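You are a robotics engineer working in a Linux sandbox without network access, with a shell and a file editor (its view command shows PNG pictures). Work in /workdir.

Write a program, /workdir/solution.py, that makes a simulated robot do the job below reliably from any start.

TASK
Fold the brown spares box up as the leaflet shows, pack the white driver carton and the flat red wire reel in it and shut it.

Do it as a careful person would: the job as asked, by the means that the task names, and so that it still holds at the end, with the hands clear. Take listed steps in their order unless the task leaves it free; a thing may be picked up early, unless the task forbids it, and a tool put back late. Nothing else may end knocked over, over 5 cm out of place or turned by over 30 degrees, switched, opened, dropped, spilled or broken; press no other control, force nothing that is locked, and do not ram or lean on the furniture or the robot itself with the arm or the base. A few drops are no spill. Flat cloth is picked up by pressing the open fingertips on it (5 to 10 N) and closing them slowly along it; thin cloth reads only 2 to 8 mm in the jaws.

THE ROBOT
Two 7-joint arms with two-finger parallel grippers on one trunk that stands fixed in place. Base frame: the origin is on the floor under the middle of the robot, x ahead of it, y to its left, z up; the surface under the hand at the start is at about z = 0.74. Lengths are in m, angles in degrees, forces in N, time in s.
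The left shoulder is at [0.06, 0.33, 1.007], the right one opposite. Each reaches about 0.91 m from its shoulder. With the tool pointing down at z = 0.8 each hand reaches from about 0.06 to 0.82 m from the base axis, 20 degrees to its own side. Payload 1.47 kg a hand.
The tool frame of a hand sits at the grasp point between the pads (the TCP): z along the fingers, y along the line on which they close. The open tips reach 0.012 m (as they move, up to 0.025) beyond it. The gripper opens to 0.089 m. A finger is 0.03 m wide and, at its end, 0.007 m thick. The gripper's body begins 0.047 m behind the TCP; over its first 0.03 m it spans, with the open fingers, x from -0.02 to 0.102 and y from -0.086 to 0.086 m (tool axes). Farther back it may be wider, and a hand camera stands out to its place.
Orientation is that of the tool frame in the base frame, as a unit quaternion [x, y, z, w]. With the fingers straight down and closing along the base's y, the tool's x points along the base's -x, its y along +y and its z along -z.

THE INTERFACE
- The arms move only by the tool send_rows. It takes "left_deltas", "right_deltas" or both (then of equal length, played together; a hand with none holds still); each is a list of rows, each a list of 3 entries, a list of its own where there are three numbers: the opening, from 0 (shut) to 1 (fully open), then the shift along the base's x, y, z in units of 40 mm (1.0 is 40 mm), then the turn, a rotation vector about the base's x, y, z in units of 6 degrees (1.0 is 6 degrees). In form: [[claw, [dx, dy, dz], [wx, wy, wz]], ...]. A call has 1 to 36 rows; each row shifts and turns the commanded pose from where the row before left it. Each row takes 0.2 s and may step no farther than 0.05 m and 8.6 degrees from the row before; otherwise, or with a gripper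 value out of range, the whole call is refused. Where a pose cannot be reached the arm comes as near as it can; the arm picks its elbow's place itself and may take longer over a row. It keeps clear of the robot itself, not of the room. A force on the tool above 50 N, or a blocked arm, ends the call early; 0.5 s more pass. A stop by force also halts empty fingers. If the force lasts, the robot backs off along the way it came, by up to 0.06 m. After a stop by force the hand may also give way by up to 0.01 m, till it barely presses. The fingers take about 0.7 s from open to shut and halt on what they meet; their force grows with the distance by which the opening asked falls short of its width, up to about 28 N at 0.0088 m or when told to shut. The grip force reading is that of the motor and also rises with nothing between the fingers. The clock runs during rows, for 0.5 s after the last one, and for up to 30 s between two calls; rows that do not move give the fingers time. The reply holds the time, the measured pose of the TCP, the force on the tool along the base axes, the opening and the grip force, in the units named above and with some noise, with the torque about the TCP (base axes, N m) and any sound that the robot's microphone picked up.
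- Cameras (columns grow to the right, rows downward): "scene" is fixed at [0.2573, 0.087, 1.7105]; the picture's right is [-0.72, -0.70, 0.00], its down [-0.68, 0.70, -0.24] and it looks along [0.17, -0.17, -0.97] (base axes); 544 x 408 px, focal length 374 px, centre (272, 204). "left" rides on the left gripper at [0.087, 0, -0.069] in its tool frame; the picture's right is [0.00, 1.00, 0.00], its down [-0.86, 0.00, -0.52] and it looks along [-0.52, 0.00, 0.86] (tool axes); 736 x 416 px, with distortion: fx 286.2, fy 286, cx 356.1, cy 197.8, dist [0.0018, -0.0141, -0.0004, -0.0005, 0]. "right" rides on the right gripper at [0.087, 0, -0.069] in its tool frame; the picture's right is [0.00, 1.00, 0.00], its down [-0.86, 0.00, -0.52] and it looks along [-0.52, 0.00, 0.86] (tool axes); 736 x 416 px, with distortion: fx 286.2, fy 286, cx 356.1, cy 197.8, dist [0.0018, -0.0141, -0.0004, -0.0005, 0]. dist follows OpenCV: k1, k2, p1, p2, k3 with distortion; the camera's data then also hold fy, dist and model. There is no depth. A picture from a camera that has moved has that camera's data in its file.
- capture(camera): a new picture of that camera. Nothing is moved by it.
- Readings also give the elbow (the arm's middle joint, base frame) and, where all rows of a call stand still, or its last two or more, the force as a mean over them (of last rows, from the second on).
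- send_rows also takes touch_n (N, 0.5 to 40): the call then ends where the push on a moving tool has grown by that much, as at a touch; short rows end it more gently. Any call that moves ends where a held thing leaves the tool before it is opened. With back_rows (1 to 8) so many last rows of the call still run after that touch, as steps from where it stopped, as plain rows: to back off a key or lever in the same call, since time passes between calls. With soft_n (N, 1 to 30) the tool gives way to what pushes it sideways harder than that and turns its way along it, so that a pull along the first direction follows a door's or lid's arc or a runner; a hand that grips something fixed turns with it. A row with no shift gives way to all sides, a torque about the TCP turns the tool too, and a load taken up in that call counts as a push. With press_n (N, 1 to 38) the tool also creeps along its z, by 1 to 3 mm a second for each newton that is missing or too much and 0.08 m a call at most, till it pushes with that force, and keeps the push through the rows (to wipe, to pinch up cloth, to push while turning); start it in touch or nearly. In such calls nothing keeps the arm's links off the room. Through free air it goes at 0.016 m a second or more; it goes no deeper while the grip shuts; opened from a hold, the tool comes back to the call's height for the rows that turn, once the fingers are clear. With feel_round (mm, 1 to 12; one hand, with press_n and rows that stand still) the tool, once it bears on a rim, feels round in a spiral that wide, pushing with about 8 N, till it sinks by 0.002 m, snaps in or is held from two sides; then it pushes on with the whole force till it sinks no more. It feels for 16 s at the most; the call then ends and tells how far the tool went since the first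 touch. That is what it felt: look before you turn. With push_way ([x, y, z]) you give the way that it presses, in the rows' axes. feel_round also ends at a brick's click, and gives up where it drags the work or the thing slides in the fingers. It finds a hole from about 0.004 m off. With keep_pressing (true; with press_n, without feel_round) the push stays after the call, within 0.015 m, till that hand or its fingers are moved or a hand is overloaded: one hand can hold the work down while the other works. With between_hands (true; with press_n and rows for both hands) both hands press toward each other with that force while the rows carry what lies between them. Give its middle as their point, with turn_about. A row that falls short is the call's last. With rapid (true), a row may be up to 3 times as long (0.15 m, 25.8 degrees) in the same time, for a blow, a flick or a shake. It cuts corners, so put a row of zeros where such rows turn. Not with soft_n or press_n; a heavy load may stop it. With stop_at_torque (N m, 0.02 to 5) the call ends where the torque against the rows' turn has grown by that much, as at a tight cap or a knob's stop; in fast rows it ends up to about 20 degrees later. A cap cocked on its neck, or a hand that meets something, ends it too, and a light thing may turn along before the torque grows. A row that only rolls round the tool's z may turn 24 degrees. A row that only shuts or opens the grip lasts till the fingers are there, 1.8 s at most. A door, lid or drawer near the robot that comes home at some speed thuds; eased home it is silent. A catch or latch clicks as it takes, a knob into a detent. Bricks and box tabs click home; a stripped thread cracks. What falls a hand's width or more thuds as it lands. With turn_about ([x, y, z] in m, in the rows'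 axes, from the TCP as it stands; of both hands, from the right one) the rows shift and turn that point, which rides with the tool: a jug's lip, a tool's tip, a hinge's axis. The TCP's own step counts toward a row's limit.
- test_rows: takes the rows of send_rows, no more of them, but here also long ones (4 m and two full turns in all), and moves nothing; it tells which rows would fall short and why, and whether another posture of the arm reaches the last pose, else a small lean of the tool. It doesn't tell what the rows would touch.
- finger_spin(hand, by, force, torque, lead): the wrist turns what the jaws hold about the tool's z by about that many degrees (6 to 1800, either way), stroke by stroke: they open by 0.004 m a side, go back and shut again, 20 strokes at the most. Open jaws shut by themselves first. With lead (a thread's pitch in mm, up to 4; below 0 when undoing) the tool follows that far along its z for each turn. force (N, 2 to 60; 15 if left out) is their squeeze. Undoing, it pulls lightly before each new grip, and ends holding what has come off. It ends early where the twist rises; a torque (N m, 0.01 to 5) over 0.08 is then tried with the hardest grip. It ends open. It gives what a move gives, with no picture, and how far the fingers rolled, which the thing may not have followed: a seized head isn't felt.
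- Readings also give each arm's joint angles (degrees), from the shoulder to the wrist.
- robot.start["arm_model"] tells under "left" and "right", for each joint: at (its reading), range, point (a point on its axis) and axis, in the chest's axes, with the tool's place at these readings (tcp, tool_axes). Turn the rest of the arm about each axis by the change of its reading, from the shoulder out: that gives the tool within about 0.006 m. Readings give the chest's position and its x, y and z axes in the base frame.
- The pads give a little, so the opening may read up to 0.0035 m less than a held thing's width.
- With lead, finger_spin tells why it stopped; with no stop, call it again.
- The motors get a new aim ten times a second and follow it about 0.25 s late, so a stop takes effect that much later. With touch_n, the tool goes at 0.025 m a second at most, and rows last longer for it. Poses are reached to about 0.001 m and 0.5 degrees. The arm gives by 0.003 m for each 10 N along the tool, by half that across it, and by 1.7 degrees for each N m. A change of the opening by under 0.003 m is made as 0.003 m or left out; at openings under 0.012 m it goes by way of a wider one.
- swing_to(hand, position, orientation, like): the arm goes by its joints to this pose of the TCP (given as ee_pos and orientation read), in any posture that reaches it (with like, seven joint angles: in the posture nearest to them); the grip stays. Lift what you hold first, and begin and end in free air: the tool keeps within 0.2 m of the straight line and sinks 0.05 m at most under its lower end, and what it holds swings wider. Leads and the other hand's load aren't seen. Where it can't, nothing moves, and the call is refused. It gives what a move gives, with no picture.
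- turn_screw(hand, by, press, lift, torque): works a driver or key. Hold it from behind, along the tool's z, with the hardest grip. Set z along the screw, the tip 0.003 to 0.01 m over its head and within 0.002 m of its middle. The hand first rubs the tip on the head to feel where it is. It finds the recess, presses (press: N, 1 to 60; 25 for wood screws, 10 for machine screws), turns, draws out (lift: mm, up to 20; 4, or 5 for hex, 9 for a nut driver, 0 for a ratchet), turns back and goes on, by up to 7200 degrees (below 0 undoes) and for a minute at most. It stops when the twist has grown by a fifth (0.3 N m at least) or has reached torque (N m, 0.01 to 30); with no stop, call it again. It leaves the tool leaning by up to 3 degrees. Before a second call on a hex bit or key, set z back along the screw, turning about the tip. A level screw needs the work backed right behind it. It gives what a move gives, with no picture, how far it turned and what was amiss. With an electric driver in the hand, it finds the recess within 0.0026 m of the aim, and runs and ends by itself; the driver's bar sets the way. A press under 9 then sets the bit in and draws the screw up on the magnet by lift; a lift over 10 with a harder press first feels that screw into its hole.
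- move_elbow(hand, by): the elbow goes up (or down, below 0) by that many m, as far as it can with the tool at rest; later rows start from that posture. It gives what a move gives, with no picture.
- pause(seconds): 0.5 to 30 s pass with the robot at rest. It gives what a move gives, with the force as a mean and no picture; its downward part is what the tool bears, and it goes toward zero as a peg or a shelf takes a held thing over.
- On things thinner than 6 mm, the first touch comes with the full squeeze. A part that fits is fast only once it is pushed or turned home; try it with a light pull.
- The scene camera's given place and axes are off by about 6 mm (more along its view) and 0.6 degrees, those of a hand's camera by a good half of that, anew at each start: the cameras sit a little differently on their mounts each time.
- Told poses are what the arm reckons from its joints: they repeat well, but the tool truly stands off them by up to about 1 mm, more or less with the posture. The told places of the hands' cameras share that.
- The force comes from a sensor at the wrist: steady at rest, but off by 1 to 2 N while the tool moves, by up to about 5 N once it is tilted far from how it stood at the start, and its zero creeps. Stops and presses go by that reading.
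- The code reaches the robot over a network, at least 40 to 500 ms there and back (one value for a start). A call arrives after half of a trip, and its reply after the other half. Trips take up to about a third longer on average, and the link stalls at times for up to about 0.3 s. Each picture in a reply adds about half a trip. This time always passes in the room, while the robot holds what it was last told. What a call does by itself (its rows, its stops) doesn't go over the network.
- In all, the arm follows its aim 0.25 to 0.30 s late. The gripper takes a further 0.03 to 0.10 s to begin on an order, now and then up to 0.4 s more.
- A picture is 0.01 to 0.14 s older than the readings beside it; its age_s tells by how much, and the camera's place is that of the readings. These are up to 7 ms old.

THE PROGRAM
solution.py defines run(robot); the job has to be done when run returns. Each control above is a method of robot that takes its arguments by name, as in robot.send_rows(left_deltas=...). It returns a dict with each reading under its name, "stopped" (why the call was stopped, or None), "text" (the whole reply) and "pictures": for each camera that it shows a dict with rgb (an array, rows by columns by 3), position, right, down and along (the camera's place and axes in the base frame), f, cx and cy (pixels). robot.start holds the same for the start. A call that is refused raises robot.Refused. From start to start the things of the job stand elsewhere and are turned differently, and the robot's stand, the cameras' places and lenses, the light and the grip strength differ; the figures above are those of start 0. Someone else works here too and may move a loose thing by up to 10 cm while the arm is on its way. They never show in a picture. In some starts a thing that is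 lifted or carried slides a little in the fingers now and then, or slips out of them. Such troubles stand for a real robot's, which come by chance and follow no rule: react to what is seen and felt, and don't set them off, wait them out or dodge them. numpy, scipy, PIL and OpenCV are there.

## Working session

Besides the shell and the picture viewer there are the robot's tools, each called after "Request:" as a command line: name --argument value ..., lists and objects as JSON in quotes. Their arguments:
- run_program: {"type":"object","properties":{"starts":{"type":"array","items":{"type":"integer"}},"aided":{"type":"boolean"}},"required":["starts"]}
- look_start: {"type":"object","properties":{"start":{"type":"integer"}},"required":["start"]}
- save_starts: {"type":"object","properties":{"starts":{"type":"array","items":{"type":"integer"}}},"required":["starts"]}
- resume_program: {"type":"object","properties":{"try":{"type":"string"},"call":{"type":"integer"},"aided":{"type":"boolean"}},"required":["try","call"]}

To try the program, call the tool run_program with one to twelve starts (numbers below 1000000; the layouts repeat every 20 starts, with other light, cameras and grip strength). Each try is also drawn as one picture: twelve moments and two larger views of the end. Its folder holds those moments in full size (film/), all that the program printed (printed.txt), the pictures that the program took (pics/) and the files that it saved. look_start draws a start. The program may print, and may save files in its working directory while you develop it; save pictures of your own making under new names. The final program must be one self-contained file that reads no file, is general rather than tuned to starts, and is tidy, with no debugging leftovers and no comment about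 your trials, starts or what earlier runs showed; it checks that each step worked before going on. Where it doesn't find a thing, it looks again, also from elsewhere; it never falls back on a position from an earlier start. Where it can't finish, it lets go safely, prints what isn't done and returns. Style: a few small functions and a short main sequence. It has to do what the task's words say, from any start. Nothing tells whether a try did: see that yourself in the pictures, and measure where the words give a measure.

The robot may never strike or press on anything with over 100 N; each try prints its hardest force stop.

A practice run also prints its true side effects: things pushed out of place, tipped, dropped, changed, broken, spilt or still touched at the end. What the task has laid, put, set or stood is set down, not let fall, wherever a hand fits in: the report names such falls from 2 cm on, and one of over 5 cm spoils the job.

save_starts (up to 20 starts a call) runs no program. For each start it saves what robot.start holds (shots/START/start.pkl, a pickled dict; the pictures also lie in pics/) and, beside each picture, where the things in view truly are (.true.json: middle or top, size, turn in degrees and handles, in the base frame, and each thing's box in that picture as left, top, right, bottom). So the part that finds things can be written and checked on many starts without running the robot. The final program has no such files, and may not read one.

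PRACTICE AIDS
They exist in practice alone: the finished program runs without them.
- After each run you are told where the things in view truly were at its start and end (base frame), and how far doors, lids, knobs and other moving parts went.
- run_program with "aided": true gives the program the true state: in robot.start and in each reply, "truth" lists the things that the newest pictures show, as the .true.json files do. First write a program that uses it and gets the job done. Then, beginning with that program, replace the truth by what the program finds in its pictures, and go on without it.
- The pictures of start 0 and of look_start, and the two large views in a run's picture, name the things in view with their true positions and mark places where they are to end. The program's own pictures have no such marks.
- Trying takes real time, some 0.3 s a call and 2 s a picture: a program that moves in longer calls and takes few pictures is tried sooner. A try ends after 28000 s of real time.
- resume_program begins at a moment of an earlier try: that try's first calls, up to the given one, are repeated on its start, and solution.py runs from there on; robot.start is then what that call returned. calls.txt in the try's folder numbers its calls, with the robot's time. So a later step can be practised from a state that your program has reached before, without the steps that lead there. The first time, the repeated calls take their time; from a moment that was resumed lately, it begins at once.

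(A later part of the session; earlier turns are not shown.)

```bash
cd /workdir && cat src/b_see.py
```

```text
# ---------------------------------------------------------------- the blank

def strip(half, y0, y1):
    return [(-half, y0), (half, y0), (half, y1), (-half, y1)]


def blank_panels():
    """Each panel's parent, hinge on the flat blank (heading outward) and outline."""
    tabs = [(x * s, y) for s in (1, -1)
            for x, y in ((88.5, 190.5), (69, 190.5), (66, 193.5), (35, 193.5), (32, 190.5))[::s]]
    panels = {
        'floor': (None, Place(0, -76.5, 90), strip(91.5, -76.5, 76.5)),
        'front wall': ('floor', Place(0, 76.5, 90), strip(93, 76.5, 131.5)),
        'wall top': ('front wall', Place(0, 131.5, 90), strip(88.5, 131.5, 138.2)),
        'inner wall': ('wall top', Place(0, 138.2, 90), [(-88.5, 138.2), (88.5, 138.2), *tabs]),
        'back wall': (None, Place(0, -76.5, -90), strip(93, -76.5, -131.5)),
        'lid': ('back wall', Place(0, -131.5, -90), strip(87, -131.5, -275)),
        'flap': ('lid', Place(0, -275, -90), [(-82, -275), (82, -275), (70, -321), (-70, -321)])}
    side = vec((91.5, -73), (146.5, -73), (146.5, 73), (91.5, 73))
    ear = vec((94.5, 73), (144.5, 73), (144.5, 113), (134.5, 132.7), (94.5, 132.7))
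    wing = vec((87, -138.5), (97, -140), (106, -146.5), (118, -159.5), (126, -171.5),
               (134.5, -190), (134.5, -250), (87, -268))
    for name, s, heading in (('near', -1, 180), ('far', 1, 0)):
        panels[f'{name} side'] = ('floor', Place(91.5 * s, 20, heading), side * (s, 1))
        panels[f'{name} wing'] = ('lid', Place(87 * s, -210, heading), wing * (s, 1))
        for end, t in (('front', 1), ('back', -1)):
            panels[f'{name} {end} ear'] = (f'{name} side', Place(0, 73 * t, 90 * t), ear * (s, t))
    return panels


PANELS = blank_panels()


def outlines(place, angles):
    """Points all round each panel of a box at this place, with its creases at these angles."""
    rings = []
    for name, (_, _, corners) in PANELS.items():
        closed = vec(*corners, corners[0])
        along = np.linspace(0, len(corners), 121)
        ring = np.c_[(*(np.interp(along, range(len(closed)), c) for c in closed.T), 0 * along)]
        while name:
            parent, hinge, _ = PANELS[name]
            if name in angles:
                pivot = hinge.point([0, 0, 0])
                ring = rotation(hinge.way([0, -angles[name], 0])).apply(ring - pivot) + pivot
            name = parent
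        rings.append(ring + 2 * UP)
    return place.point(np.vstack(rings)).reshape(len(rings), -1, 3)


# ---------------------------------------------------------------- seeing

MAP_CORNER = vec(100, -750)
MAP_SIZE = (750, 1450)
CARD_TINT = 0.48


def blur(image, sigma):
    return cv2.GaussianBlur(image, (0, 0), sigma)


def cells(points):
    """Column and row of table points in a map."""
    return np.round(points[..., :2] - MAP_CORNER).astype(np.int32)


class Shot:
    """A hand camera's picture, with its colours taken relative to the table's."""

    def __init__(self, picture, mount):
        self.picture, self.mount, self.slopes = picture, mount, {}
        logs = np.log(blur(np.float32(picture['rgb']), 0.7) + 4)
        self.light = logs[..., 1]
        red, yellow = logs[..., 0] - self.light, self.light - logs[..., 2]
        lit = self.light > 4.2
        counts = [np.mean(abs((red + yellow)[lit] - t) < 0.05) for t in np.arange(-0.5, 1, 0.02)]
        pairs = np.multiply(counts[:50], np.add(counts[24:74], 0.01))
        table = lit & (abs(red + yellow + 0.5 - 0.02 * np.argmax(pairs)) < 0.05)
        self.red, self.yellow = red - np.median(red[table]), yellow - np.median(yellow[table])
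        self.card = np.clip((self.red + self.yellow) / CARD_TINT * 1.5 - 0.25, 0, 1)
        self.card *= (abs(self.red - 0.7 * self.yellow) < 0.25) & (self.light > 3.5)

    def pixels(self, points):
        camera = self.picture
        axes = rotation(self.mount[3:]).as_matrix() @ [camera[k] for k in ('right', 'down', 'along')]
        seen = (points + TABLE_Z * UP - 1000 * np.array(camera['position'])) @ axes.T + self.mount[:3]
        x, y = (np.clip(seen[..., k] / np.maximum(seen[..., 2], 1), -1.7, 1.7) for k in (0, 1))
        k1, k2, p1, p2, k3 = camera.get('dist', np.zeros(5))
        r = x * x + y * y
        gain = 1 + r * (k1 + r * (k2 + r * k3))
        x, y = (x * gain + 2 * p1 * x * y + p2 * (r + 2 * x * x),
                y * gain + 2 * p2 * x * y + p1 * (r + 2 * y * y))
        return (camera['f'] * x + camera['cx'] - 0.5,
                camera.get('fy', camera['f']) * y + camera['cy'] - 0.5)

    def maps(self, height, *layers):
        """Layers of the picture laid out on the level at this height, one cell to a mm."""
        x, y = np.meshgrid(*(np.arange(n) + c for n, c in zip(MAP_SIZE, MAP_CORNER)))
        columns, rows = np.float32(self.pixels(np.stack([x, y, 0 * x + height], -1)))
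        return [cv2.remap(np.float32(layer), columns, rows, cv2.INTER_LINEAR) for layer in layers]

    def segments(self, rings):
        """The outlines in the picture: their pieces' middles and outward normals."""
        x, y = self.pixels(rings)
        dx, dy = np.diff(x), np.diff(y)
        x, y = x[:, :-1] + dx / 2, y[:, :-1] + dy / 2
        sense = np.sign((x * dy - y * dx).sum(1, keepdims=True))
        return np.array([y, x]), sense * np.array([-dx, dy])

    def rim(self, rings):
        """Which pieces of the outlines have no other panel just outside them."""
        covered = np.zeros(self.card.shape, np.uint8)
        for ring in np.stack(self.pixels(rings), -1):
            cv2.fillPoly(covered, [np.int32(16 * ring)], 1, shift=4)
        middles, normals = self.segments(rings)
        outside = middles + 2.5 * normals / (np.hypot(*normals) + 1e-9)
        return map_coordinates(covered, outside, order=0) == 0

    def match(self, rings, rim, sigma=1.5):
        """How many pixels of the rim lie on a border between card and background."""
        if sigma not in self.slopes:
            self.slopes[sigma] = np.gradient(blur(self.card, sigma) * sigma * -2.5)
        middles, normals = (part[:, rim] for part in self.segments(rings))
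        return sum(map_coordinates(slope, middles, order=1, output=float) @ normal
                   for slope, normal in zip(self.slopes[sigma], normals))


def climb(score, count):
    """The nearest top of a score, from zero, first on blurred and then on sharp pictures."""
    best = np.zeros(count)
    for sigma in (8, 3, 1.5):
        best = minimize(lambda x: -score(x, sigma) / 100, best, method='L-BFGS-B',
                        bounds=[(x - 3 * sigma, x + 3 * sigma) for x in best],
                        options={'eps': 0.02, 'ftol': 1e-5}).x
    return best


def fit_box(shots, guess, angles, loose=()):
    """The box's place and its loose panels' angles, found from a guess, and how well they match."""
    loose = [name for name in loose if angles.get(name)]
    rims = [shot.rim(outlines(guess, angles)) for shot in shots]

    def moved(x):
        leans = {name: angles[name] + lean for name, lean in zip(loose, x[3:])}
        return guess.child(x[0], x[1], x[2] / 3), {**angles, **leans}

    def score(x, sigma=1.5):
        rings = outlines(*moved(x))
        return sum(shot.match(rings, rim, sigma) for shot, rim in zip(shots, rims)) - 0.05 * x[3:] @ x[3:]
    best = climb(score, 3 + len(loose))
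    return *moved(best), score(best)


def fit_angle(shot, place, angles, name):
    """A crease's angle; where the picture does not tell, the expected one."""
    def score(angle):
        rings = outlines(place, {**angles, name: angle})
        return shot.match(rings, shot.rim(rings)) - 0.15 * abs(angle - angles[name])
    return max(np.arange(-6, 125, 1.5), key=score)


def fit_mount(shots, place):
    """Correct a camera's seat on the hand so that its views of the flat blank agree."""
    mount, rims = shots[0].mount, [shot.rim(outlines(place, {})) for shot in shots]

    def score(x, sigma):
        mount[:] = x[3:] * [1, 1, 2, 0.1, 0.1, 0.1]
        rings = outlines(place.child(x[0], x[1], x[2] / 3), {})
        return sum(shot.match(rings, rim, sigma) for shot, rim in zip(shots, rims)) - 0.3 * x[3:] @ x[3:]
    best = climb(score, 9)
    score(best, 1.5)
    return place.child(best[0], best[1], best[2] / 3)


def footprint(place, margin=0):
    """A map of what the flat blank covers."""
    mask = np.zeros(MAP_SIZE[::-1], np.uint8)
    for ring in cells(outlines(place, {})):
        cv2.fillPoly(mask, [ring], 1)
        cv2.polylines(mask, [ring], True, 1, 2 * margin + 1)
    return mask


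def disc(place, radius):
    """A map of the table within this radius of a place."""
    rows, columns = np.ogrid[:MAP_SIZE[1], :MAP_SIZE[0]]
    column, row = cells(vec(*place))
    return np.hypot(columns - column, rows - row) < radius


def find_box(shots, angles):
    """The place of the box, folded to these angles, searched over the whole table; or None."""
    card = np.max([shot.maps(3, shot.card)[0] for shot in shots], 0)
    card = np.pad(blur(card, 2)[::5, ::5], 68) - np.float32(0.5)
    found = []
    for yaw in range(-180, 180, 5):
        shape = np.zeros((137, 137), np.float32)
        for ring in outlines(Place(340, 340, yaw), angles):
            cv2.fillPoly(shape, [np.int32(ring[:, :2] / 5 + 0.5)], 1)
        _, top, _, cell = cv2.minMaxLoc(cv2.matchTemplate(card, shape, cv2.TM_CCORR))
        found.append((2 * top / shape.sum(), Place(*MAP_CORNER + 5 * vec(*cell), yaw)))
    fits = [fit_box(shots, place, angles) for share, place in sorted(found)[-3:] if share > 0.5]
    return max(fits, key=lambda fit: fit[2])[0] if fits else None


def patches(mask, least, most):
    """Outlines of the mask's patches with an area in this range, largest first."""
    mask = cv2.morphologyEx(np.uint8(mask), cv2.MORPH_CLOSE, np.ones((3, 3)))
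    found = cv2.findContours(mask, cv2.RETR_EXTERNAL, cv2.CHAIN_APPROX_NONE)[0]
    found = [c for c in found if least < cv2.contourArea(cv2.convexHull(c)) < most]
    return sorted(found, key=cv2.contourArea, reverse=True)


def find_reel(shot):
    """The reel's place, by the red disc on its top, or None."""
    red, = shot.maps(17, np.where(shot.light > 2.5, shot.red - shot.yellow, 0))
    for patch in patches(red > 0.55, 1100, 3200):
        disc = cv2.fillPoly(np.zeros(red.shape, np.uint8), [patch], 1)
        _, radius, _, cell = cv2.minMaxLoc(cv2.distanceTransform(disc, cv2.DIST_L2, 0))
        if 18 < radius < 28:
            return Place(*MAP_CORNER + cell, 0)
    return None


def find_carton(shot):
    """The carton's place, by the green stripe along one long edge of its top, or None."""
    green, light = shot.maps(17, np.where(shot.light > 3.5, -shot.red, 0), shot.light)
    for patch in patches(green > 0.2, 800, 1900):
        cell, (length, width), yaw = cv2.minAreaRect(patch)
        if width > length:
            length, width, yaw = width, length, yaw + 90
        if 70 < length < 90 and 10 < width < 22:
            stripe = Place(*MAP_CORNER + cell, wrap(yaw, 180))
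            beside = [cells(stripe.point([(x, s * y, 0) for x in range(-36, 37, 2) for y in (11, 14)]))
                      for s in (1, -1)]
            one, other = (np.median(map_coordinates(light, c.T[::-1], order=0)) for c in beside)
            return stripe.child(0, 18.3 if one > other else -18.3)
    return None


def clutter(shots):
    """A map of where no picture shows bare table."""
    bare = []
    for shot in shots:
        rough = np.hypot(*np.gradient(blur(shot.light, 1))) > 0.025
        plain = ~rough & (np.hypot(blur(shot.red, 2), blur(shot.yellow, 2)) < 0.15) & (shot.light > 4)
        bare.append(cv2.erode(shot.maps(0, plain)[0], np.ones((9, 9))))
    return np.max(bare, 0) < 0.5


def best_spot(blocked, shape, room, wish, region):
    """Where in the region the shape's points have this much room, nearest to the wish."""
    free = cv2.distanceTransform(np.uint8(~blocked), cv2.DIST_L2, 5)

    def merit(place):
        column, row = cells(shape + place[:2]).T
        least = map_coordinates(free, [row, column], order=0).min()
        return min(least, room) - 0.05 * place.distance(wish)
    (x0, x1), (y0, y1) = region
    return max((Place(x, y, 0) for x in np.arange(x0, x1, 4) for y in np.arange(y0, y1, 4)), key=merit)
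```

```bash
cd /workdir && sed -n 1,330p src/c_steps.py
```

```text
# ---------------------------------------------------------------- the job's state

FINDERS = {'reel': find_reel, 'carton': find_carton}
ITEM_WIDTH = 52
SHIFT = 80
FELT_EDGE = 192.3


class Job:
    def __init__(self, robot):
        self.robot, self.reply = robot, robot.start
        self.left, self.right = Hand(self, 'left'), Hand(self, 'right')
        self.box, self.goal, self.angles, self.items = None, None, {}, {}
        self.clicks, self.edge = 0, None

    def call(self, control, **arguments):
        reply = getattr(self.robot, control)(**arguments)
        self.reply = {**self.reply, **reply}
        self.clicks += str(reply.get('heard')).count('click')
        return reply

    def loose(self):
        """The panels whose lean changes by itself."""
        return ('floor', 'back wall') if 'inner wall' in self.angles else ('near side', 'far side')

    def hinge(self, name):
        return self.box.child(*PANELS[name][1])


def stand_by(hand):
    hand.rise(120)
    hand.go(BASE.tips((430, 330 * hand.sign, 230), tool(0), hand.gap))
    hand.tuck_elbow()


def survey(job, shift=0):
    """Pictures of the whole table from both hands."""
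    for hand in (job.left, job.right):
        hand.rise(300)
        hand.swing(BASE.tips((440, 180 * hand.sign + shift, 310), tool(0, 30, 180)))
        hand.grip(0)
    return [job.left.shot(), job.right.shot()]


def search(job, what, find):
    """What `find` makes of the table, looked at from several places if need be."""
    for shift in (0, 120, -80):
        shots = survey(job, shift)
        found = find(shots)
        if found:
            return found, shots
    raise Trouble(f'the {what} is nowhere to be seen')


def search_box(job):
    job.box, shots = search(job, 'box', lambda shots: find_box(shots, job.angles))
    return shots


def find_item(name, shots):
    return next(filter(None, map(FINDERS[name], shots)), None)


def search_item(job, name):
    return search(job, name, lambda shots: find_item(name, shots))[0]


def look(job, hand, name):
    """Find the box again from above; returns the angle of the named crease."""
    hand.rise(170)
    shot = hand.shot()
    place, angles, score = fit_box([shot], job.box, job.angles, job.loose())
    if score < 150:
        raise Trouble('the box is not where it was')
    angles[name] = fit_angle(shot, place, {name: 0, **angles}, name)
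    job.box, job.angles, _ = fit_box([shot], place, angles, {name, *job.loose()})
    return job.angles[name]


# ---------------------------------------------------------------- carrying

def sight(job, name, twist):
    """Hover over an item until it is seen to lie still under the hand; returns the grasp."""
    hand = job.left
    for _ in range(5):
        place, carton = job.items[name], job.items['carton']
        if name == 'reel':
            bearing = np.degrees(np.arctan2(carton.y - place.y, carton.x - place.x))
            place = place._replace(yaw=twist + (bearing if place.distance(carton) < 130 else 0))
        grasp = place._replace(yaw=wrap(place.yaw, 180))
        hand.rise(120)
        hand.go(grasp.tips((0, 0, 130), tool(0), 84))
        seen = FINDERS[name](hand.shot())
        job.items[name] = seen or search_item(job, name)
        if seen and seen.distance(place) < 25:
            turn = wrap(seen.yaw - grasp.yaw, 180) if name == 'carton' else 0
            return seen._replace(yaw=grasp.yaw + turn)
    raise Trouble(f'the {name} could not be sighted')


def carry(job, name, grasp, goal, height):
    """Pick an item up, take it to the goal and set it down; if that fails, bring it back."""
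    hand = job.left

    def at(place, z, gap=ITEM_WIDTH - 10):
        return place.tips((0, 0, z), tool(0), ITEM_WIDTH)._replace(gap=gap)

    def held():
        return abs(hand.opening() - ITEM_WIDTH) < 5
    hand.go(at(grasp, 70, 84))
    if hand.feel(at(grasp, 4, 84), 8, step=3):
        return
    hand.grip(ITEM_WIDTH - 10)
    before = goal.child(0, 150) if height > 40 and goal.distance(grasp) > 180 else grasp
    try:
        for pose in (at(grasp, 26), at(before, 26), at(before, height), at(goal, height)):
            if held():
                hand.go(pose, step=25)
        if held():
            hand.lower(at(goal, 22))
            job.items[name] = goal
    except Trouble:
        hand.rise(height)
        hand.go(at(grasp, height), at(grasp, 26), step=15)
        raise
    finally:
        if held():
            hand.feel(hand.aim(-hand.tip()[2] * UP))
        hand.grip(ITEM_WIDTH + 16)


def put(job, name, goal, height, margin):
    """Bring an item to the goal and see that it lies there."""
    for twist in (0, 0, 0, 45, -45, 90, 0):
        grasp = sight(job, name, twist)
        askew = abs(wrap(grasp.yaw - goal.yaw, 180)) if name == 'carton' else 0
        if max(grasp.distance(goal), askew) < margin:
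            return
        carry(job, name, grasp, goal, height)
    raise Trouble(f'the {name} could not be moved')


# ---------------------------------------------------------------- the work place

def calibrate(job):
    """Find the blank, and true each hand's camera on it from four sides."""
    search_box(job)
    for hand, other, y in ((job.left, job.right, max(job.box.y, -30)), (job.right, job.left, job.box.y - 50)):
        stand_by(other)
        shots = []
        for x, side, heading in ((0, -50, -90), (45, -60, 0), (45, 60, 0), (0, 90, 90)):
            hand.go(BASE.tips((job.box.x + x, y + side, 190), tool(heading)))
            shots.append(hand.shot())
        job.box = fit_mount(shots, find_box(shots, {}) or job.box)


def work_shape():
    """The blank's outline, and the lanes off it that the fingers and cameras use."""
    lanes = [((146, 20), (182, 20)), ((134, SHIFT - 210), (170, SHIFT - 210)),
             ((0, 190), (0, 226)), ((80, 190), (75, 240))]
    return np.vstack([*outlines(BASE, {})[:, ::4, :2], *(np.linspace(*lane, 5) for lane in lanes)])


def clear_place(job):
    """Choose a place where both hands have room round the blank, and set the items aside."""
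    for _ in range(4):
        shots = search_box(job)
        for name in FINDERS:
            job.items[name] = find_item(name, shots) or search_item(job, name)
        blocked = clutter(shots) & ~np.bool_(footprint(job.box, 14))
        for place in job.items.values():
            blocked &= ~disc(place, 80)
        job.goal = goal = job.goal or best_spot(blocked, work_shape(), 10, Place(445, 20, 0),
                                                ((365, 500), (0, 30)))
        in_way = [name for name, place in job.items.items() if place.y < goal.y + 285]
        if not in_way:
            return
        stand_by(job.right)
        for name in in_way:
            other, = (place for key, place in job.items.items() if key != name)
            spot = best_spot(blocked | disc(other, 40), np.zeros((1, 2)), 75,
                             Place(goal.x - 70, goal.y + (420 if name == 'reel' else 300), 0),
                             ((320, 480), (goal.y + 305, 600)))
            put(job, name, spot, 26, 15)
    raise Trouble('the items are still in the way')


# ---------------------------------------------------------------- folding

def hold_down(job, hand, y, lean, force=35):
    """Pin the card to the table at y, and keep pressing while the other hand works."""
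    def at(z):
        return job.box.tips((0, y, z), tool(0, lean))
    if hand.pressing:
        return
    hand.rise()
    hand.go(at(120), at(70))
    hand.lower(at(16))
    if not hand.feel(at(-5)):
        raise Trouble('the box could not be held down')
    hand.go(hand.aim(-9 * UP), step=2)
    hand.push(force, -UP, still=8, keep_pressing=True)


def pry(hand, hinge, length, heading, force):
    """Lift a flat panel by pressing on its cut edge; true if the edge came along."""
    corner, inward = (-15 * cos(heading), 0), hinge.way([-1, 0, 0])

    def at(x, z):
        return hinge.tips((x, 0, z), tool(heading), 0, corner)
    hand.go(at(length + 6, 110), at(length + 6, 25))
    hand.lower(at(length + 6, 7))
    hand.feel(at(length + 6, -6))
    hand.go(hand.aim(14 * inward), step=1, touch_n=5)
    hand.go(hand.aim(2 * inward))
    hand.push(force, inward, still=8)
    hand.job.edge = hand.tip(corner)
    hand.push(force, inward, *(hand.aim(hinge.way([cos(a) - 1, 0, sin(a)]) * length)
                               for a in np.linspace(0, 50, 17)[1:]))
    radius = np.linalg.norm(hinge.local(hand.tip(corner)))
    hand.shape(at(length + 8, 0.6 * length), step=10)
    return abs(radius - length) < 8


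def bend(hand, hinge, length, heading, top, dwell):
    """Get under a lifted panel and bend it over to the top angle, which sets its crease."""
    def at(x, z):
        return hinge.tips((x, 0, z + 1.5), tool(heading), 0, (-15 * cos(heading), 0))

    def behind(a):
        if a < 90:
            return at((length - 2) * cos(a) + 1.5 * sin(a), max(2, length * sin(a) - 11 - 12 * cos(a)))
        return at((length - 11) * cos(a) + 1.5 * sin(a), (length - 11) * sin(a) - 1.5 * cos(a))
    hand.go(at(length + 7, 15))
    hand.go(at(length + 7, 3), step=4)
    hand.go(*map(behind, np.linspace(20, top, top // 8)), step=8, still=3)
    if dwell:
        hand.push(9, hinge.way([-sin(top), 0, cos(top)]), still=10)
        hand.job.call('pause', seconds=dwell)
    out = 30 if top > 90 else length + 7
    hand.go(*map(behind, range(top - 15, 89, -15)), at(out, length - 11), at(out, 110), step=15)


def fold_panel(job, hand, name, length, top, least, heading=180, force=12, dwell=0):
    """Fold a panel up until it is seen to rest at the least angle or more."""
    for attempt in range(7):
        hand.rise()
        hand.go(job.hinge(name).tips((20 if heading else -30, 0, 170), tool(heading)))
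        angle = look(job, hand, name)
        if angle >= least:
            return
        hinge = job.hinge(name)
        hand.go(hinge.tips((length + 22, 0, 120), tool(heading)))
        if angle > 12 or pry(hand, hinge, length, heading, force + attempt % 3):
            bend(hand, hinge, length, heading, top + (4 if angle > least - 15 else 0), dwell)
            job.angles[name] = least + 4
    raise Trouble(f'the {name} does not stay up')


def turn_round(job, y):
    """Roll the right hand by way of the quarter turn that its wrist allows."""
    job.right.go(job.box.tips((0, y, 130), tool(90)))


def straddle(hand, place, z, gap):
    """Come down with the open fingers either side of a standing panel."""
    def at(height):
        return place.tips((0, 0, height), tool(0))._replace(gap=gap)
    hand.go(at(110), at(z + 45))
    hand.lower(at(z))


def pinch(hand, place, z, name):
    hand.shape(place.tips((0, 0, z), tool(0)), step=4, still=4)
    if not 1.5 < hand.opening() < 5:
        raise Trouble(f'the {name} is not in the fingers')


def fold_near_side(job):
    stand_by(job.right)
    hold_down(job, job.left, 62, 30)
    fold_panel(job, job.right, 'near side', 55, 138, 80, force=14, dwell=20)


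def slide_blank(job):
    """Take the blank by its near side and slide it to the work place."""
    hand = job.right
    stand_by(job.left)
    hand.go(job.box.tips((-60, 0, 170), tool(90)))
    look(job, hand, 'near side')
    straddle(hand, job.box.child(-95, 0, 90), 15, 50)
    pinch(hand, job.box.child(-91.5, 0, 90), 15, 'near side')
    hand.go(job.goal.tips((-91.5, 0, 15), tool(90)), step=12, turn=3, still=2)
    hand.grip(40)
    job.box = job.goal
    hand.rise()
    hand.go(job.box.tips((0, -80, 170), tool(90)))
    look(job, hand, 'near side')
    if job.box.distance(job.goal) > 15:
        raise Trouble('the blank did not come along')


def turn_outward(job):
    """Pin the blank with the left hand and roll the right one round for the far side."""
    if not job.left.pressing:
        turn_round(job, -130)
        job.right.go(job.box.tips((80, -130, 170), tool(180)))
        hold_down(job, job.left, 62, 30)


def fold_far_side(job):
    turn_outward(job)
    fold_panel(job, job.right, 'far side', 55, 138, 80, force=14, dwell=20)


def half_finger(axes, way):
    """How far the shut fingers stand out from their middle in this direction."""
    x, y, _ = abs(axes.inv().apply(way))
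    return max(15 * x + 6 * y, 8 * x + 13 * y)


def fold_ear(job, hand, side, end, heading):
    """Sweep an ear in round its side's end until it nearly lies against the side."""
    s, t = (-1 if side == 'near' else 1), (-1 if end == 'back' else 1)
    name, axes = f'{side} {end} ear', tool(heading, 6 * s, 0)

    def at(a, shift=(0, 0, 0)):
        along, face = vec(-s * sin(a), t * cos(a), 0), vec(-s * cos(a), -t * sin(a), 0)
        behind = 38 * along - (1.5 + half_finger(axes, face)) * face
        return job.box.tips(vec(93 * s, 73 * t, 14) + behind + shift, axes)
```

```bash
cd /workdir && sed -n 331,607p src/c_steps.py; cat src/dbg.py; cat bd ex sm lp
```

```text
    for _ in range(3):
        hand.go(at(0, (22 * s, 0, 100)), at(0, (22 * s, 0, 56)))
        hand.lower(at(0, (22 * s, 0, 0)))
        hand.go(*map(at, np.linspace(0, 162, 15)), step=12, still=3)
        hand.go(*map(at, range(142, 60, -20)), at(65, (0, 0, 90)), step=20)
        job.angles[name] = 88
        if look(job, hand, name) > 45:
            return
    raise Trouble(f'the {name} does not stay in')


def straighten_side(job, s, heading):
    """Tip a side back upright, until its ears stand on the floor."""
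    def at(out, z):
        axes = tool(heading)
        return job.box.tips((s * (93 + half_finger(axes, [1, 0, 0]) + out), 45, z), axes)
    job.left.go(at(22, 110), at(22, 35), at(6, 35), step=20)
    job.left.feel(at(-8, 35), 6)
    job.left.go(at(12, 35), at(12, 110), step=25)


def fold_back_ears(job):
    turn_outward(job)
    fold_ear(job, job.right, 'far', 'back', 180)
    turn_round(job, -140)
    fold_ear(job, job.right, 'near', 'back', 0)


def hold_floor(job):
    """Change over: the right hand pins the floor and the left one is free to work."""
    if not job.right.pressing:
        job.right.go(job.box.tips((0, -150, 170), tool(0, -30)))
        job.left.rise()
        job.left.go(job.box.tips((0, 170, 140), tool(45)))
        hold_down(job, job.right, -20, -30, 30)


def fold_front_ears(job):
    hold_floor(job)
    for side, s, heading in (('far', 1, 125), ('near', -1, 45)):
        fold_ear(job, job.left, side, 'front', heading)
        straighten_side(job, s, heading)


def raise_front_wall(job):
    """Crease the inner wall, and by it as a handle lift the front wall."""
    hand = job.left
    hold_floor(job)
    job.edge = None
    fold_panel(job, hand, 'wall top', 59, 125, 53, heading=0)
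    if job.edge is not None:
        job.box = job.box.child(0, np.clip(job.box.local(job.edge)[1] - FELT_EDGE, -3, 3))
    straddle(hand, job.box.child(0, 150), 25, 70)
    pinch(hand, job.box.child(0, 134), 25, 'inner wall')
    hand.go(*(job.box.tips((0, 80 + 54 * cos(a), 25 + 50 * sin(a)), tool(0))
              for a in np.linspace(7.5, 75, 10)), step=8, still=2)
    hand.shape(hand.aim(job.box.way([0, 25, 0]), 80), step=5, still=2)
    hand.rise(125)
    job.angles['front wall'] = 34


def roll_inner_wall(job):
    """Stand the front wall up with one finger and roll the inner wall over the ears with the other."""
    hand = job.left

    def outside(y, z, lean, gap):
        return job.box.tips((0, y, z), tool(0, lean), gap, (0, -gap / 2))
    hand.go(outside(195, 110, 25, 48), outside(195, 48, 25, 48))
    hand.shape(outside(130, 48, 25, 48), outside(79.5, 48, 25, 48), step=6)
    hand.shape(outside(79, 47, 15, 48), outside(78.5, 45, 5, 48), outside(78.5, 38, 0, 48),
               *(outside(78.5, z, 0, gap) for gap, z in ((46, 30), (39, 23), (31, 17.5), (24, 15))),
               step=2, turn=2)
    for lean, gap in ((0, 21), (5, 17), (10, 14), (0, 10)):
        hand.shape(outside(79, 10, lean, gap)._replace(gap=0), step=2, turn=2, still=3)
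    hand.grip(24)


def seat_tabs(job):
    """Squeeze the front wall so that its tabs stand over their slots, and press them home."""
    hand = job.left

    def at(z, gap):
        return job.box.tips((0, 73, z), tool(0), gap)
    hand.shape(at(20, 24), at(20, 10)._replace(gap=0), still=4)
    hand.grip(24)
    hand.shape(at(80, 24), job.box.tips((0, 73, 72), tool(0)), step=10)
    hand.feel(at(50, 0))
    hand.go(hand.aim(-13 * UP), step=1.5, still=3)
    hand.rise(80)


def lock_front_wall(job):
    hold_floor(job)
    for _ in range(4):
        if job.clicks >= 2:
            job.angles.update({'near side': 90, 'far side': 90, 'front wall': 90,
                               'wall top': 88, 'inner wall': 92})
            return
        roll_inner_wall(job)
        seat_tabs(job)
    raise Trouble('the tabs did not click into their slots')


def hold_front_wall(job):
    hand = job.left
    hand.rise()
    straddle(hand, job.box.child(0, 73), 30, 44)
    hand.shape(job.box.tips((0, 73, 17), tool(0), 16), step=4)
    if not 8 < hand.grip(0) < 11:
        raise Trouble('the front wall is not in the fingers')


def hold_lid(job):
    """Pin the lid to the table with the left hand."""
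    if not job.left.pressing:
        job.left.grip(30)
        hold_down(job, job.left, -165, 20)


def ray(angle):
    return vec(0, cos(angle), sin(angle))


def behind_lid(job, point, gap=0, depth=7):
    """The right hand leaning back, with the tip of the finger nearer the box at this point."""
    return job.box.tips(point, tool(0, -35), gap, (0, -gap / 2 - depth))


def raise_lid(job, radius, top):
    """Get under the lid at this radius from the back wall's crease and push it up; returns the way."""
    way = [behind_lid(job, point) for point in ((0, -345, 150), (0, -345, 13))]
    way += [behind_lid(job, vec(0, -76.5, 1.5) + radius * ray(180 - a)) for a in np.linspace(3, top, 16)]
    job.right.tuck_elbow()
    job.right.go(*way[:2])
    job.right.go(*way[2:], step=12, still=5)
    return way


def lift_flap(job):
    """Slide the box along to give the lid room, and lift the flap's edge off the table."""
    job.right.rise()
    job.right.go(job.box.tips((0, -250, 150), tool(0)))
    hold_front_wall(job)
    job.box = job.goal.child(0, SHIFT)
    job.left.go(job.box.tips((0, 73, 17), tool(0), 10)._replace(gap=0), step=10, turn=3)
    hold_lid(job)
    fold_panel(job, job.right, 'flap', 46, 60, 18, heading=0)


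def fold_back_wall(job):
    """Push the back wall up by the lid, which sets its crease, and let it down again."""
    hold_front_wall(job)
    way = raise_lid(job, 226, 96)
    for pose in (*way[-4:3:-3], way[0]):
        job.right.go(pose, step=20)
        job.right.tuck_elbow()
    job.angles['back wall'] = 26


def fold_wings(job):
    hold_lid(job)
    job.angles.update({'floor': 26, 'back wall': 0})
    fold_panel(job, job.right, 'flap', 46, 120, 50, heading=0)
    fold_panel(job, job.right, 'near wing', 47.5, 166, 82)
    turn_round(job, -310)
    fold_panel(job, job.right, 'far wing', 47.5, 166, 82)
    turn_round(job, -310)


def overlook(job):
    """Look at the box from above with the left hand; returns how far its floor is tipped."""
    job.left.rise(150)
    job.left.go(job.box.tips((20, -30, 200), tool(0)))
    return look(job, job.left, 'floor')


def right_box(job):
    """Pinning the lid has tipped the box back; press its floor down on the table again."""
    hand = job.left
    stand_by(job.right)
    for _ in range(4):
        tilt = overlook(job)
        if tilt < 6:
            job.angles['floor'] = 0
            return
        way = [job.box.tips(vec(0, -76.5, 5) + 70 * ray(a), tool(-90)) for a in (tilt + 25, tilt / 2, 0)]
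        hand.go(job.box.tips((0, -30, 160), tool(-90)), way[0])
        hand.go(*way[1:], step=3, still=2, touch_n=10)
        job.angles.update({'floor': 0, 'back wall': tilt})
    raise Trouble('the box does not stand on its floor')


# ---------------------------------------------------------------- packing and shutting

def pack(job):
    for name, x in (('carton', -35), ('reel', 42)):
        put(job, name, job.box.child(x, 0), 76, 7)


def tuck_lid(job):
    """Push the lid over against the left hand, which then tucks the flap in."""
    left, right, hinge = job.left, job.right, vec(0, -76.5, 56.5)

    def front(point, lean):
        return job.box.tips(point, tool(90, lean), 30, (-15, 0))

    def on_lid(a, out=55, down=0):
        point = hinge + out * ray(a) + ray(a + 90) * (1.5 + max(0, 6 * sin(a - 35)))
        return behind_lid(job, point - down * UP, 60, 0)
    left.go(front((0, 100, 120), 30), front((0, 100, 35), 30))
    left.go(front((0, 78.5, 35), 30), step=5)
    raise_lid(job, 178, 90)
    right.shape(on_lid(75, 130), on_lid(72, 110), on_lid(72, 80), *map(on_lid, (70, 55, 45, 35, 25)),
                step=5, touch_n=15)
    crease = hinge + 143.5 * ray(26)
    left.go(front((0, 115, 45), 30), front((0, 115, 92), 10), step=20)
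    left.go(*(front(crease + 46 * ray(a) - 10 * UP, 10) for a in range(-21, -70, -8)),
            front((0, 63, 66), 10), step=6, still=2)
    right.go(on_lid(25, down=16), step=1.5, touch_n=18, still=2)
    left.go(front((0, 100, 80), 10), front((0, 150, 140), 10), step=10)
    right.go(on_lid(25, down=26.5), step=1.5, touch_n=15, still=2)
    right.shape(right.aim(job.box.way([0, -15, 25])), step=5)


def shut_lid(job):
    overlook(job)
    for _ in range(4):
        tuck_lid(job)
        stand_by(job.right)
        job.left.go(job.box.tips((-20, 0, 220), tool(0, 20, 180)))
        shot = job.left.shot()
        fits = [fit_box([shot], job.box.child(0, y), {**job.angles, **guess}, guess)
                for guess in ({'back wall': 88, 'lid': 90}, {'back wall': 50, 'lid': 42}) for y in (0, 15)]
        job.box, job.angles, _ = max(fits, key=lambda fit: fit[2])
        if job.angles['back wall'] + job.angles['lid'] > 176:
            return
    raise Trouble('the lid does not stay shut')


def let_go(job):
    for hand in (job.right, job.left):
        try:
            hand.grip(min(hand.opening() + 20, OPEN) if hand.opening() > 1 else 0)
            hand.rise(200)
        except (Trouble, job.robot.Refused):
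            print(f'The {hand.side} hand could not be lifted clear.')


def attempt(job, step):
    """Do a step; after a trouble, let go, find the box again and try anew."""
    for _ in range(2):
        try:
            return step(job)
        except (Trouble, job.robot.Refused) as reason:
            print(f'Trying again: {reason}.')
            let_go(job)
            search_box(job)
    return step(job)


STEPS = [calibrate, clear_place, fold_near_side, slide_blank, fold_far_side, fold_back_ears,
         fold_front_ears, raise_front_wall, lock_front_wall, lift_flap, fold_back_wall,
         fold_wings, right_box, pack, shut_lid]


def run(robot):
    job = Job(robot)
    for index, step in enumerate(STEPS):
        try:
            attempt(job, step)
        except (Trouble, robot.Refused) as reason:
            left_over = ', '.join(step.__name__.replace('_', ' ') for step in STEPS[index:])
            print(f'Stopped: {reason}. Not done: {left_over}.')
            break
    else:
        print('The box is folded, packed and shut.')
    let_go(job)


# ================================================================ development only
import sys as _sys, json as _json
np.set_printoptions(precision=1, suppress=True, linewidth=220)
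_AB = {'right side':'near side','left side':'far side','right back ear':'near back ear','left back ear':'far back ear','right front ear':'near front ear','left front ear':'far front ear','right lid wing':'near wing','left lid wing':'far wing','lid flap':'flap'}
_ini = lambda n: ''.join(w[0] for w in n.split()) + ('l' if n == 'flap' else '')
class _Spy:
    def __init__(s, robot):
        s.r = robot; s.start = robot.start; s.Refused = robot.Refused; s.n = _CFG.get('call', 0); s.job = None; s.truth = {}; s.seen = {}
    def __getattr__(s, name):
        def call(**kw):
            r = getattr(s.r, name)(**kw); s.n += 1
            f = _sys._getframe(1); st = []
            while f and f.f_code.co_name != 'run': st.append(f.f_code.co_name); f = f.f_back
            st = [x for x in st if x not in ('g', 'call', 'peek', 'send', 'go', '<lambda>', '<listcomp>', 'shape')]
            out = f"{s.n} {'<'.join(st[:2])}"
            if name == 'capture':
                s.truth = {t['name'].replace('brown spares box', '').strip() or 'box': t for t in r.get('truth', [])}
                if s.truth:
                    out += ' TRUE ' + ' '.join(f"{_ini(_AB.get(k, k))}={v['now']:.{int(k in ('wall top', 'inner wall'))}f}" for k, v in sorted(s.truth.items()) if 'now' in v and abs(v['now']) > 1.4 and not ('ear' in k and 84 < v['now'] < 92))
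                    out += ''.join(f" {k[-6:]}({v['centre'][0]*1000:.0f},{v['centre'][1]*1000:.0f},{wrap(v['yaw']-180):.1f}{', tilt %s' % v['tilt'] if v.get('tilt') else ''})" for k, v in s.truth.items() if k == 'box' or k in ('white driver carton', 'flat red wire reel') and ('sight' in st or 'shut_lid' in st or 'survey' in st))
                    for k, v in s.truth.items():
                        if 'leaflet' in k or 'shirt' in k:
                            c = np.array(v['centre']) * 1000; o = s.seen.setdefault(k, c)
                            if np.linalg.norm(c - o) > 1.5: out += f' MOVED {k[-7:]} {c - o}'; s.seen[k] = c
                if s.job.box and 'look' in st + ['look'] * ('shut_lid' in st):
                    import pickle; pic = dict(r['pictures'][kw['camera']]); pic['rgb'] = cv2.imencode('.png', np.uint8(pic['rgb']))[1]
                    with open('looks.pkl', 'ab') as f: pickle.dump((s.n, st, pic, getattr(s.job, kw['camera']).mount.copy(), tuple(s.job.box), dict(s.job.angles), _sys._getframe(3).f_locals.get('name'), s.truth), f)
            elif name != 'pause':
                side = kw.get('hand') or ('left' if 'left_deltas' in kw else 'right'); h = getattr(s.job, side); s.job.reply = {**s.job.reply, **r}
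                b = s.job.box if s.job.box and 'near side' in s.job.angles or 'fold_panel' in st or 'pry' in st or 'bend' in st else BASE
                out += f" {side[0]} {b.local(h.tip())} F{rotation(-b.yaw*UP).apply(h.read('ft_force'))} g{h.opening():.1f}"
                if 'swing' in st or name == 'move_elbow' or h.read('elbow')[1] < -0.41: out += f" q{np.int32(h.read('joint angles'))} E{h.read('elbow')[1]*1000:.0f}"
                if r['stopped']: out += ' STOP ' + r['stopped'].split(': ', 1)[-1][:44].replace('the force on the tool changed by as much as ', 'touch')
                for l in r['text'].split('\n'):
                    if 'heard' in l or 'short by' in l: out += ' <<' + l.replace('hand out of reach, approached as far as the arm can', '')[:150]
            if name in ('capture', 'pause') and 'heard' in r['text']: out += ' <<' + [l for l in r['text'].split('\n') if 'heard' in l][0]
            print('   ' + ' '.join(out.split()))
            return r
        return call
_fmt = lambda p: '(%.1f,%.1f,%.1f)' % tuple(p)
def _wrap_fn(name, show):
    fn = globals()[name]
    def g(*a, **k):
        r = fn(*a, **k); print(' *', name, show(r, *a)); return r
    g.__name__ = name; globals()[name] = g
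_wrap_fn('fit_box', lambda r, *a: f"{_fmt(r[0])} {r[2]:.0f} " + ' '.join(f"{_ini(k)}={r[1][k]:.0f}" for k in (a[3] if len(a) > 3 else ()) if r[1].get(k)))
_wrap_fn('fit_angle', lambda r, *a: f'{a[3]} {r}')
_wrap_fn('fit_mount', lambda r, *a: f'{_fmt(r)} {a[0][0].mount*[1,1,1,10,10,10]}')
_wrap_fn('best_spot', lambda r, *a: _fmt(r))
_wrap_fn('sight', lambda r, *a: f'{a[1]} {_fmt(r)}')
_wrap_fn('pry', lambda r, *a: r)
def peek(hand, cam=None): hand.job.robot.capture(camera=cam or hand.side)
def peeking(hand):
    send = hand.send
    def g(*a): r = send(*a); peek(hand); return r
    hand.send = g
_run = run
def run(robot):
    spy = _Spy(robot); global Job, STEPS
    J = Job
    def make(r):
        j = spy.job = J(r); st = _CFG.get('state')
        if st:
            j.box = Place(*st['box']); j.goal = st['goal'] and Place(*st['goal']); j.angles = st['angles']; j.items = {k: Place(*v) for k, v in st['items'].items()}
            for h, m, g in zip((j.left, j.right), st['mounts'], st['gaps'] or [0 if h.read('gripper_force') > 10 else h.gap for h in (j.left, j.right)]): h.mount[:] = m; h.gap = g
            j.clicks = st.get('clicks', 0); j.left.pressing, j.right.pressing = st.get('pressing', (False, False))
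        return j
    Job = make
    def logged(i, step):
        def g(j):
            print('#STEP', i, step.__name__, spy.n, _json.dumps({'goal': j.goal and list(map(float, j.goal)), 'box': j.box and list(map(float, j.box)), 'angles': {k: float(v) for k, v in j.angles.items()}, 'items': {k: list(map(float, v)) for k, v in j.items.items()}, 'mounts': [j.left.mount.tolist(), j.right.mount.tolist()], 'clicks': j.clicks, 'pressing': [j.left.pressing, j.right.pressing], 'gaps': [float(j.left.gap), float(j.right.gap)]}))
            step(j)
        g.__name__ = step.__name__
        return g
    STEPS = [logged(i, f) for i, f in enumerate(STEPS)][_CFG.get('first', 0):_CFG.get('last', 99) + 1]
    try: _run(spy)
    finally: print(' ' * 2500)
#!/usr/bin/env python3
"""bd [last] | bd RUN first [last] | bd final"""
import sys,glob,json,py_compile
a=sys.argv[1:]; src=''.join(open(f'/workdir/src/{f}.py').read() for f in ('a_base','b_see','c_steps')); cfg={}
if a!=['final']:
    if len(a)==1: cfg['last']=int(a[0])
    if len(a)>=2:
        d=sorted(glob.glob(f'/workdir/runs/{a[0]}*'))[-1]
        l=[l for l in open(d+'/printed.txt') if l.startswith(f'#STEP {a[1]} ')][0].split(' ',4)
        cfg={'first':int(a[1]),'call':int(l[3]),'state':json.loads(l[4])}
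        if len(a)>2: cfg['last']=int(a[2])
        print(d.split('/')[-1],'call',cfg['call'])
    src+=f'\n_CFG = {cfg!r}\n'+open('/workdir/src/dbg.py').read()
open('/workdir/solution.py','w').write(src); py_compile.compile('/workdir/solution.py',doraise=True)
#!/usr/bin/env python3
"""ex RUN step call  < code   (body of exp(job), with L, R, peek)"""
import sys,glob,json,py_compile,textwrap
a=sys.argv[1:]; src=''.join(open(f'/workdir/src/{f}.py').read() for f in ('a_base','b_see','c_steps'))
d=sorted(glob.glob(f'/workdir/runs/{a[0]}*'))[-1]
l=[l for l in open(d+'/printed.txt') if l.startswith(f'#STEP {a[1]} ')][0].split(' ',4)
cfg={'first':0,'call':int(a[2]) if len(a)>2 else int(l[3]),'state':json.loads(l[4])}
if len(a)>2: cfg['state']['gaps']=None
print(d.split('/')[-1],'call',cfg['call'])
src+='\ndef exp(job):\n    L, R = job.left, job.right\n'+textwrap.indent(sys.stdin.read(),'    ')+'\nSTEPS = [exp]\ndef let_go(job): pass\ndef attempt(job, step): step(job)\n'
src+=f'\n_CFG = {cfg!r}\n'+open('/workdir/src/dbg.py').read()
open('/workdir/solution.py','w').write(src); py_compile.compile('/workdir/solution.py',doraise=True)
#!/bin/bash
# summary of runs with this prefix
cd /workdir; for d in runs/$1*; do r=$(basename $d); echo "== $r $(grep -o '^#STEP [0-9]* [a-z_]* [0-9]*' $d/printed.txt | awk '{printf "%s:%s ", $2, $4}')"
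./lg $r 'Stopped|Trying|folded|blocked|limit|short|E-4[3-9]|Error|False|MOVED|lifted|carry.*left the' 40 | grep -v '^==' | grep -v 'rise<survey' | sed 's/TRUE.*MOVED/MOVED/' | cut -c1-${2:-170}; done
#!/bin/bash
# log with TRUE lines joined to the move before
./lg "${1:-l}" . 900 | python3 -c "
import sys,re
out=[]
for l in sys.stdin:
    l=l.rstrip()
    m=re.match(r'\d+ (\S+) TRUE(.*)',l)
    if m and out and 'shot' not in m[1]: out[-1]+=' |'+m[2]
    elif re.match(r'\d+ (rise|shot|stand_by)\S* [lr] ',l) and 'STOP' not in l and '<<' not in l: pass
    else: out.append(re.sub(r'<\w+ ',' ',l,count=1).replace('the held thing left the tool; the commanded','left'))
print('\n'.join(out))" | grep -E -- "${2:-.}" | tail -${3:-90} | cut -c1-200
```

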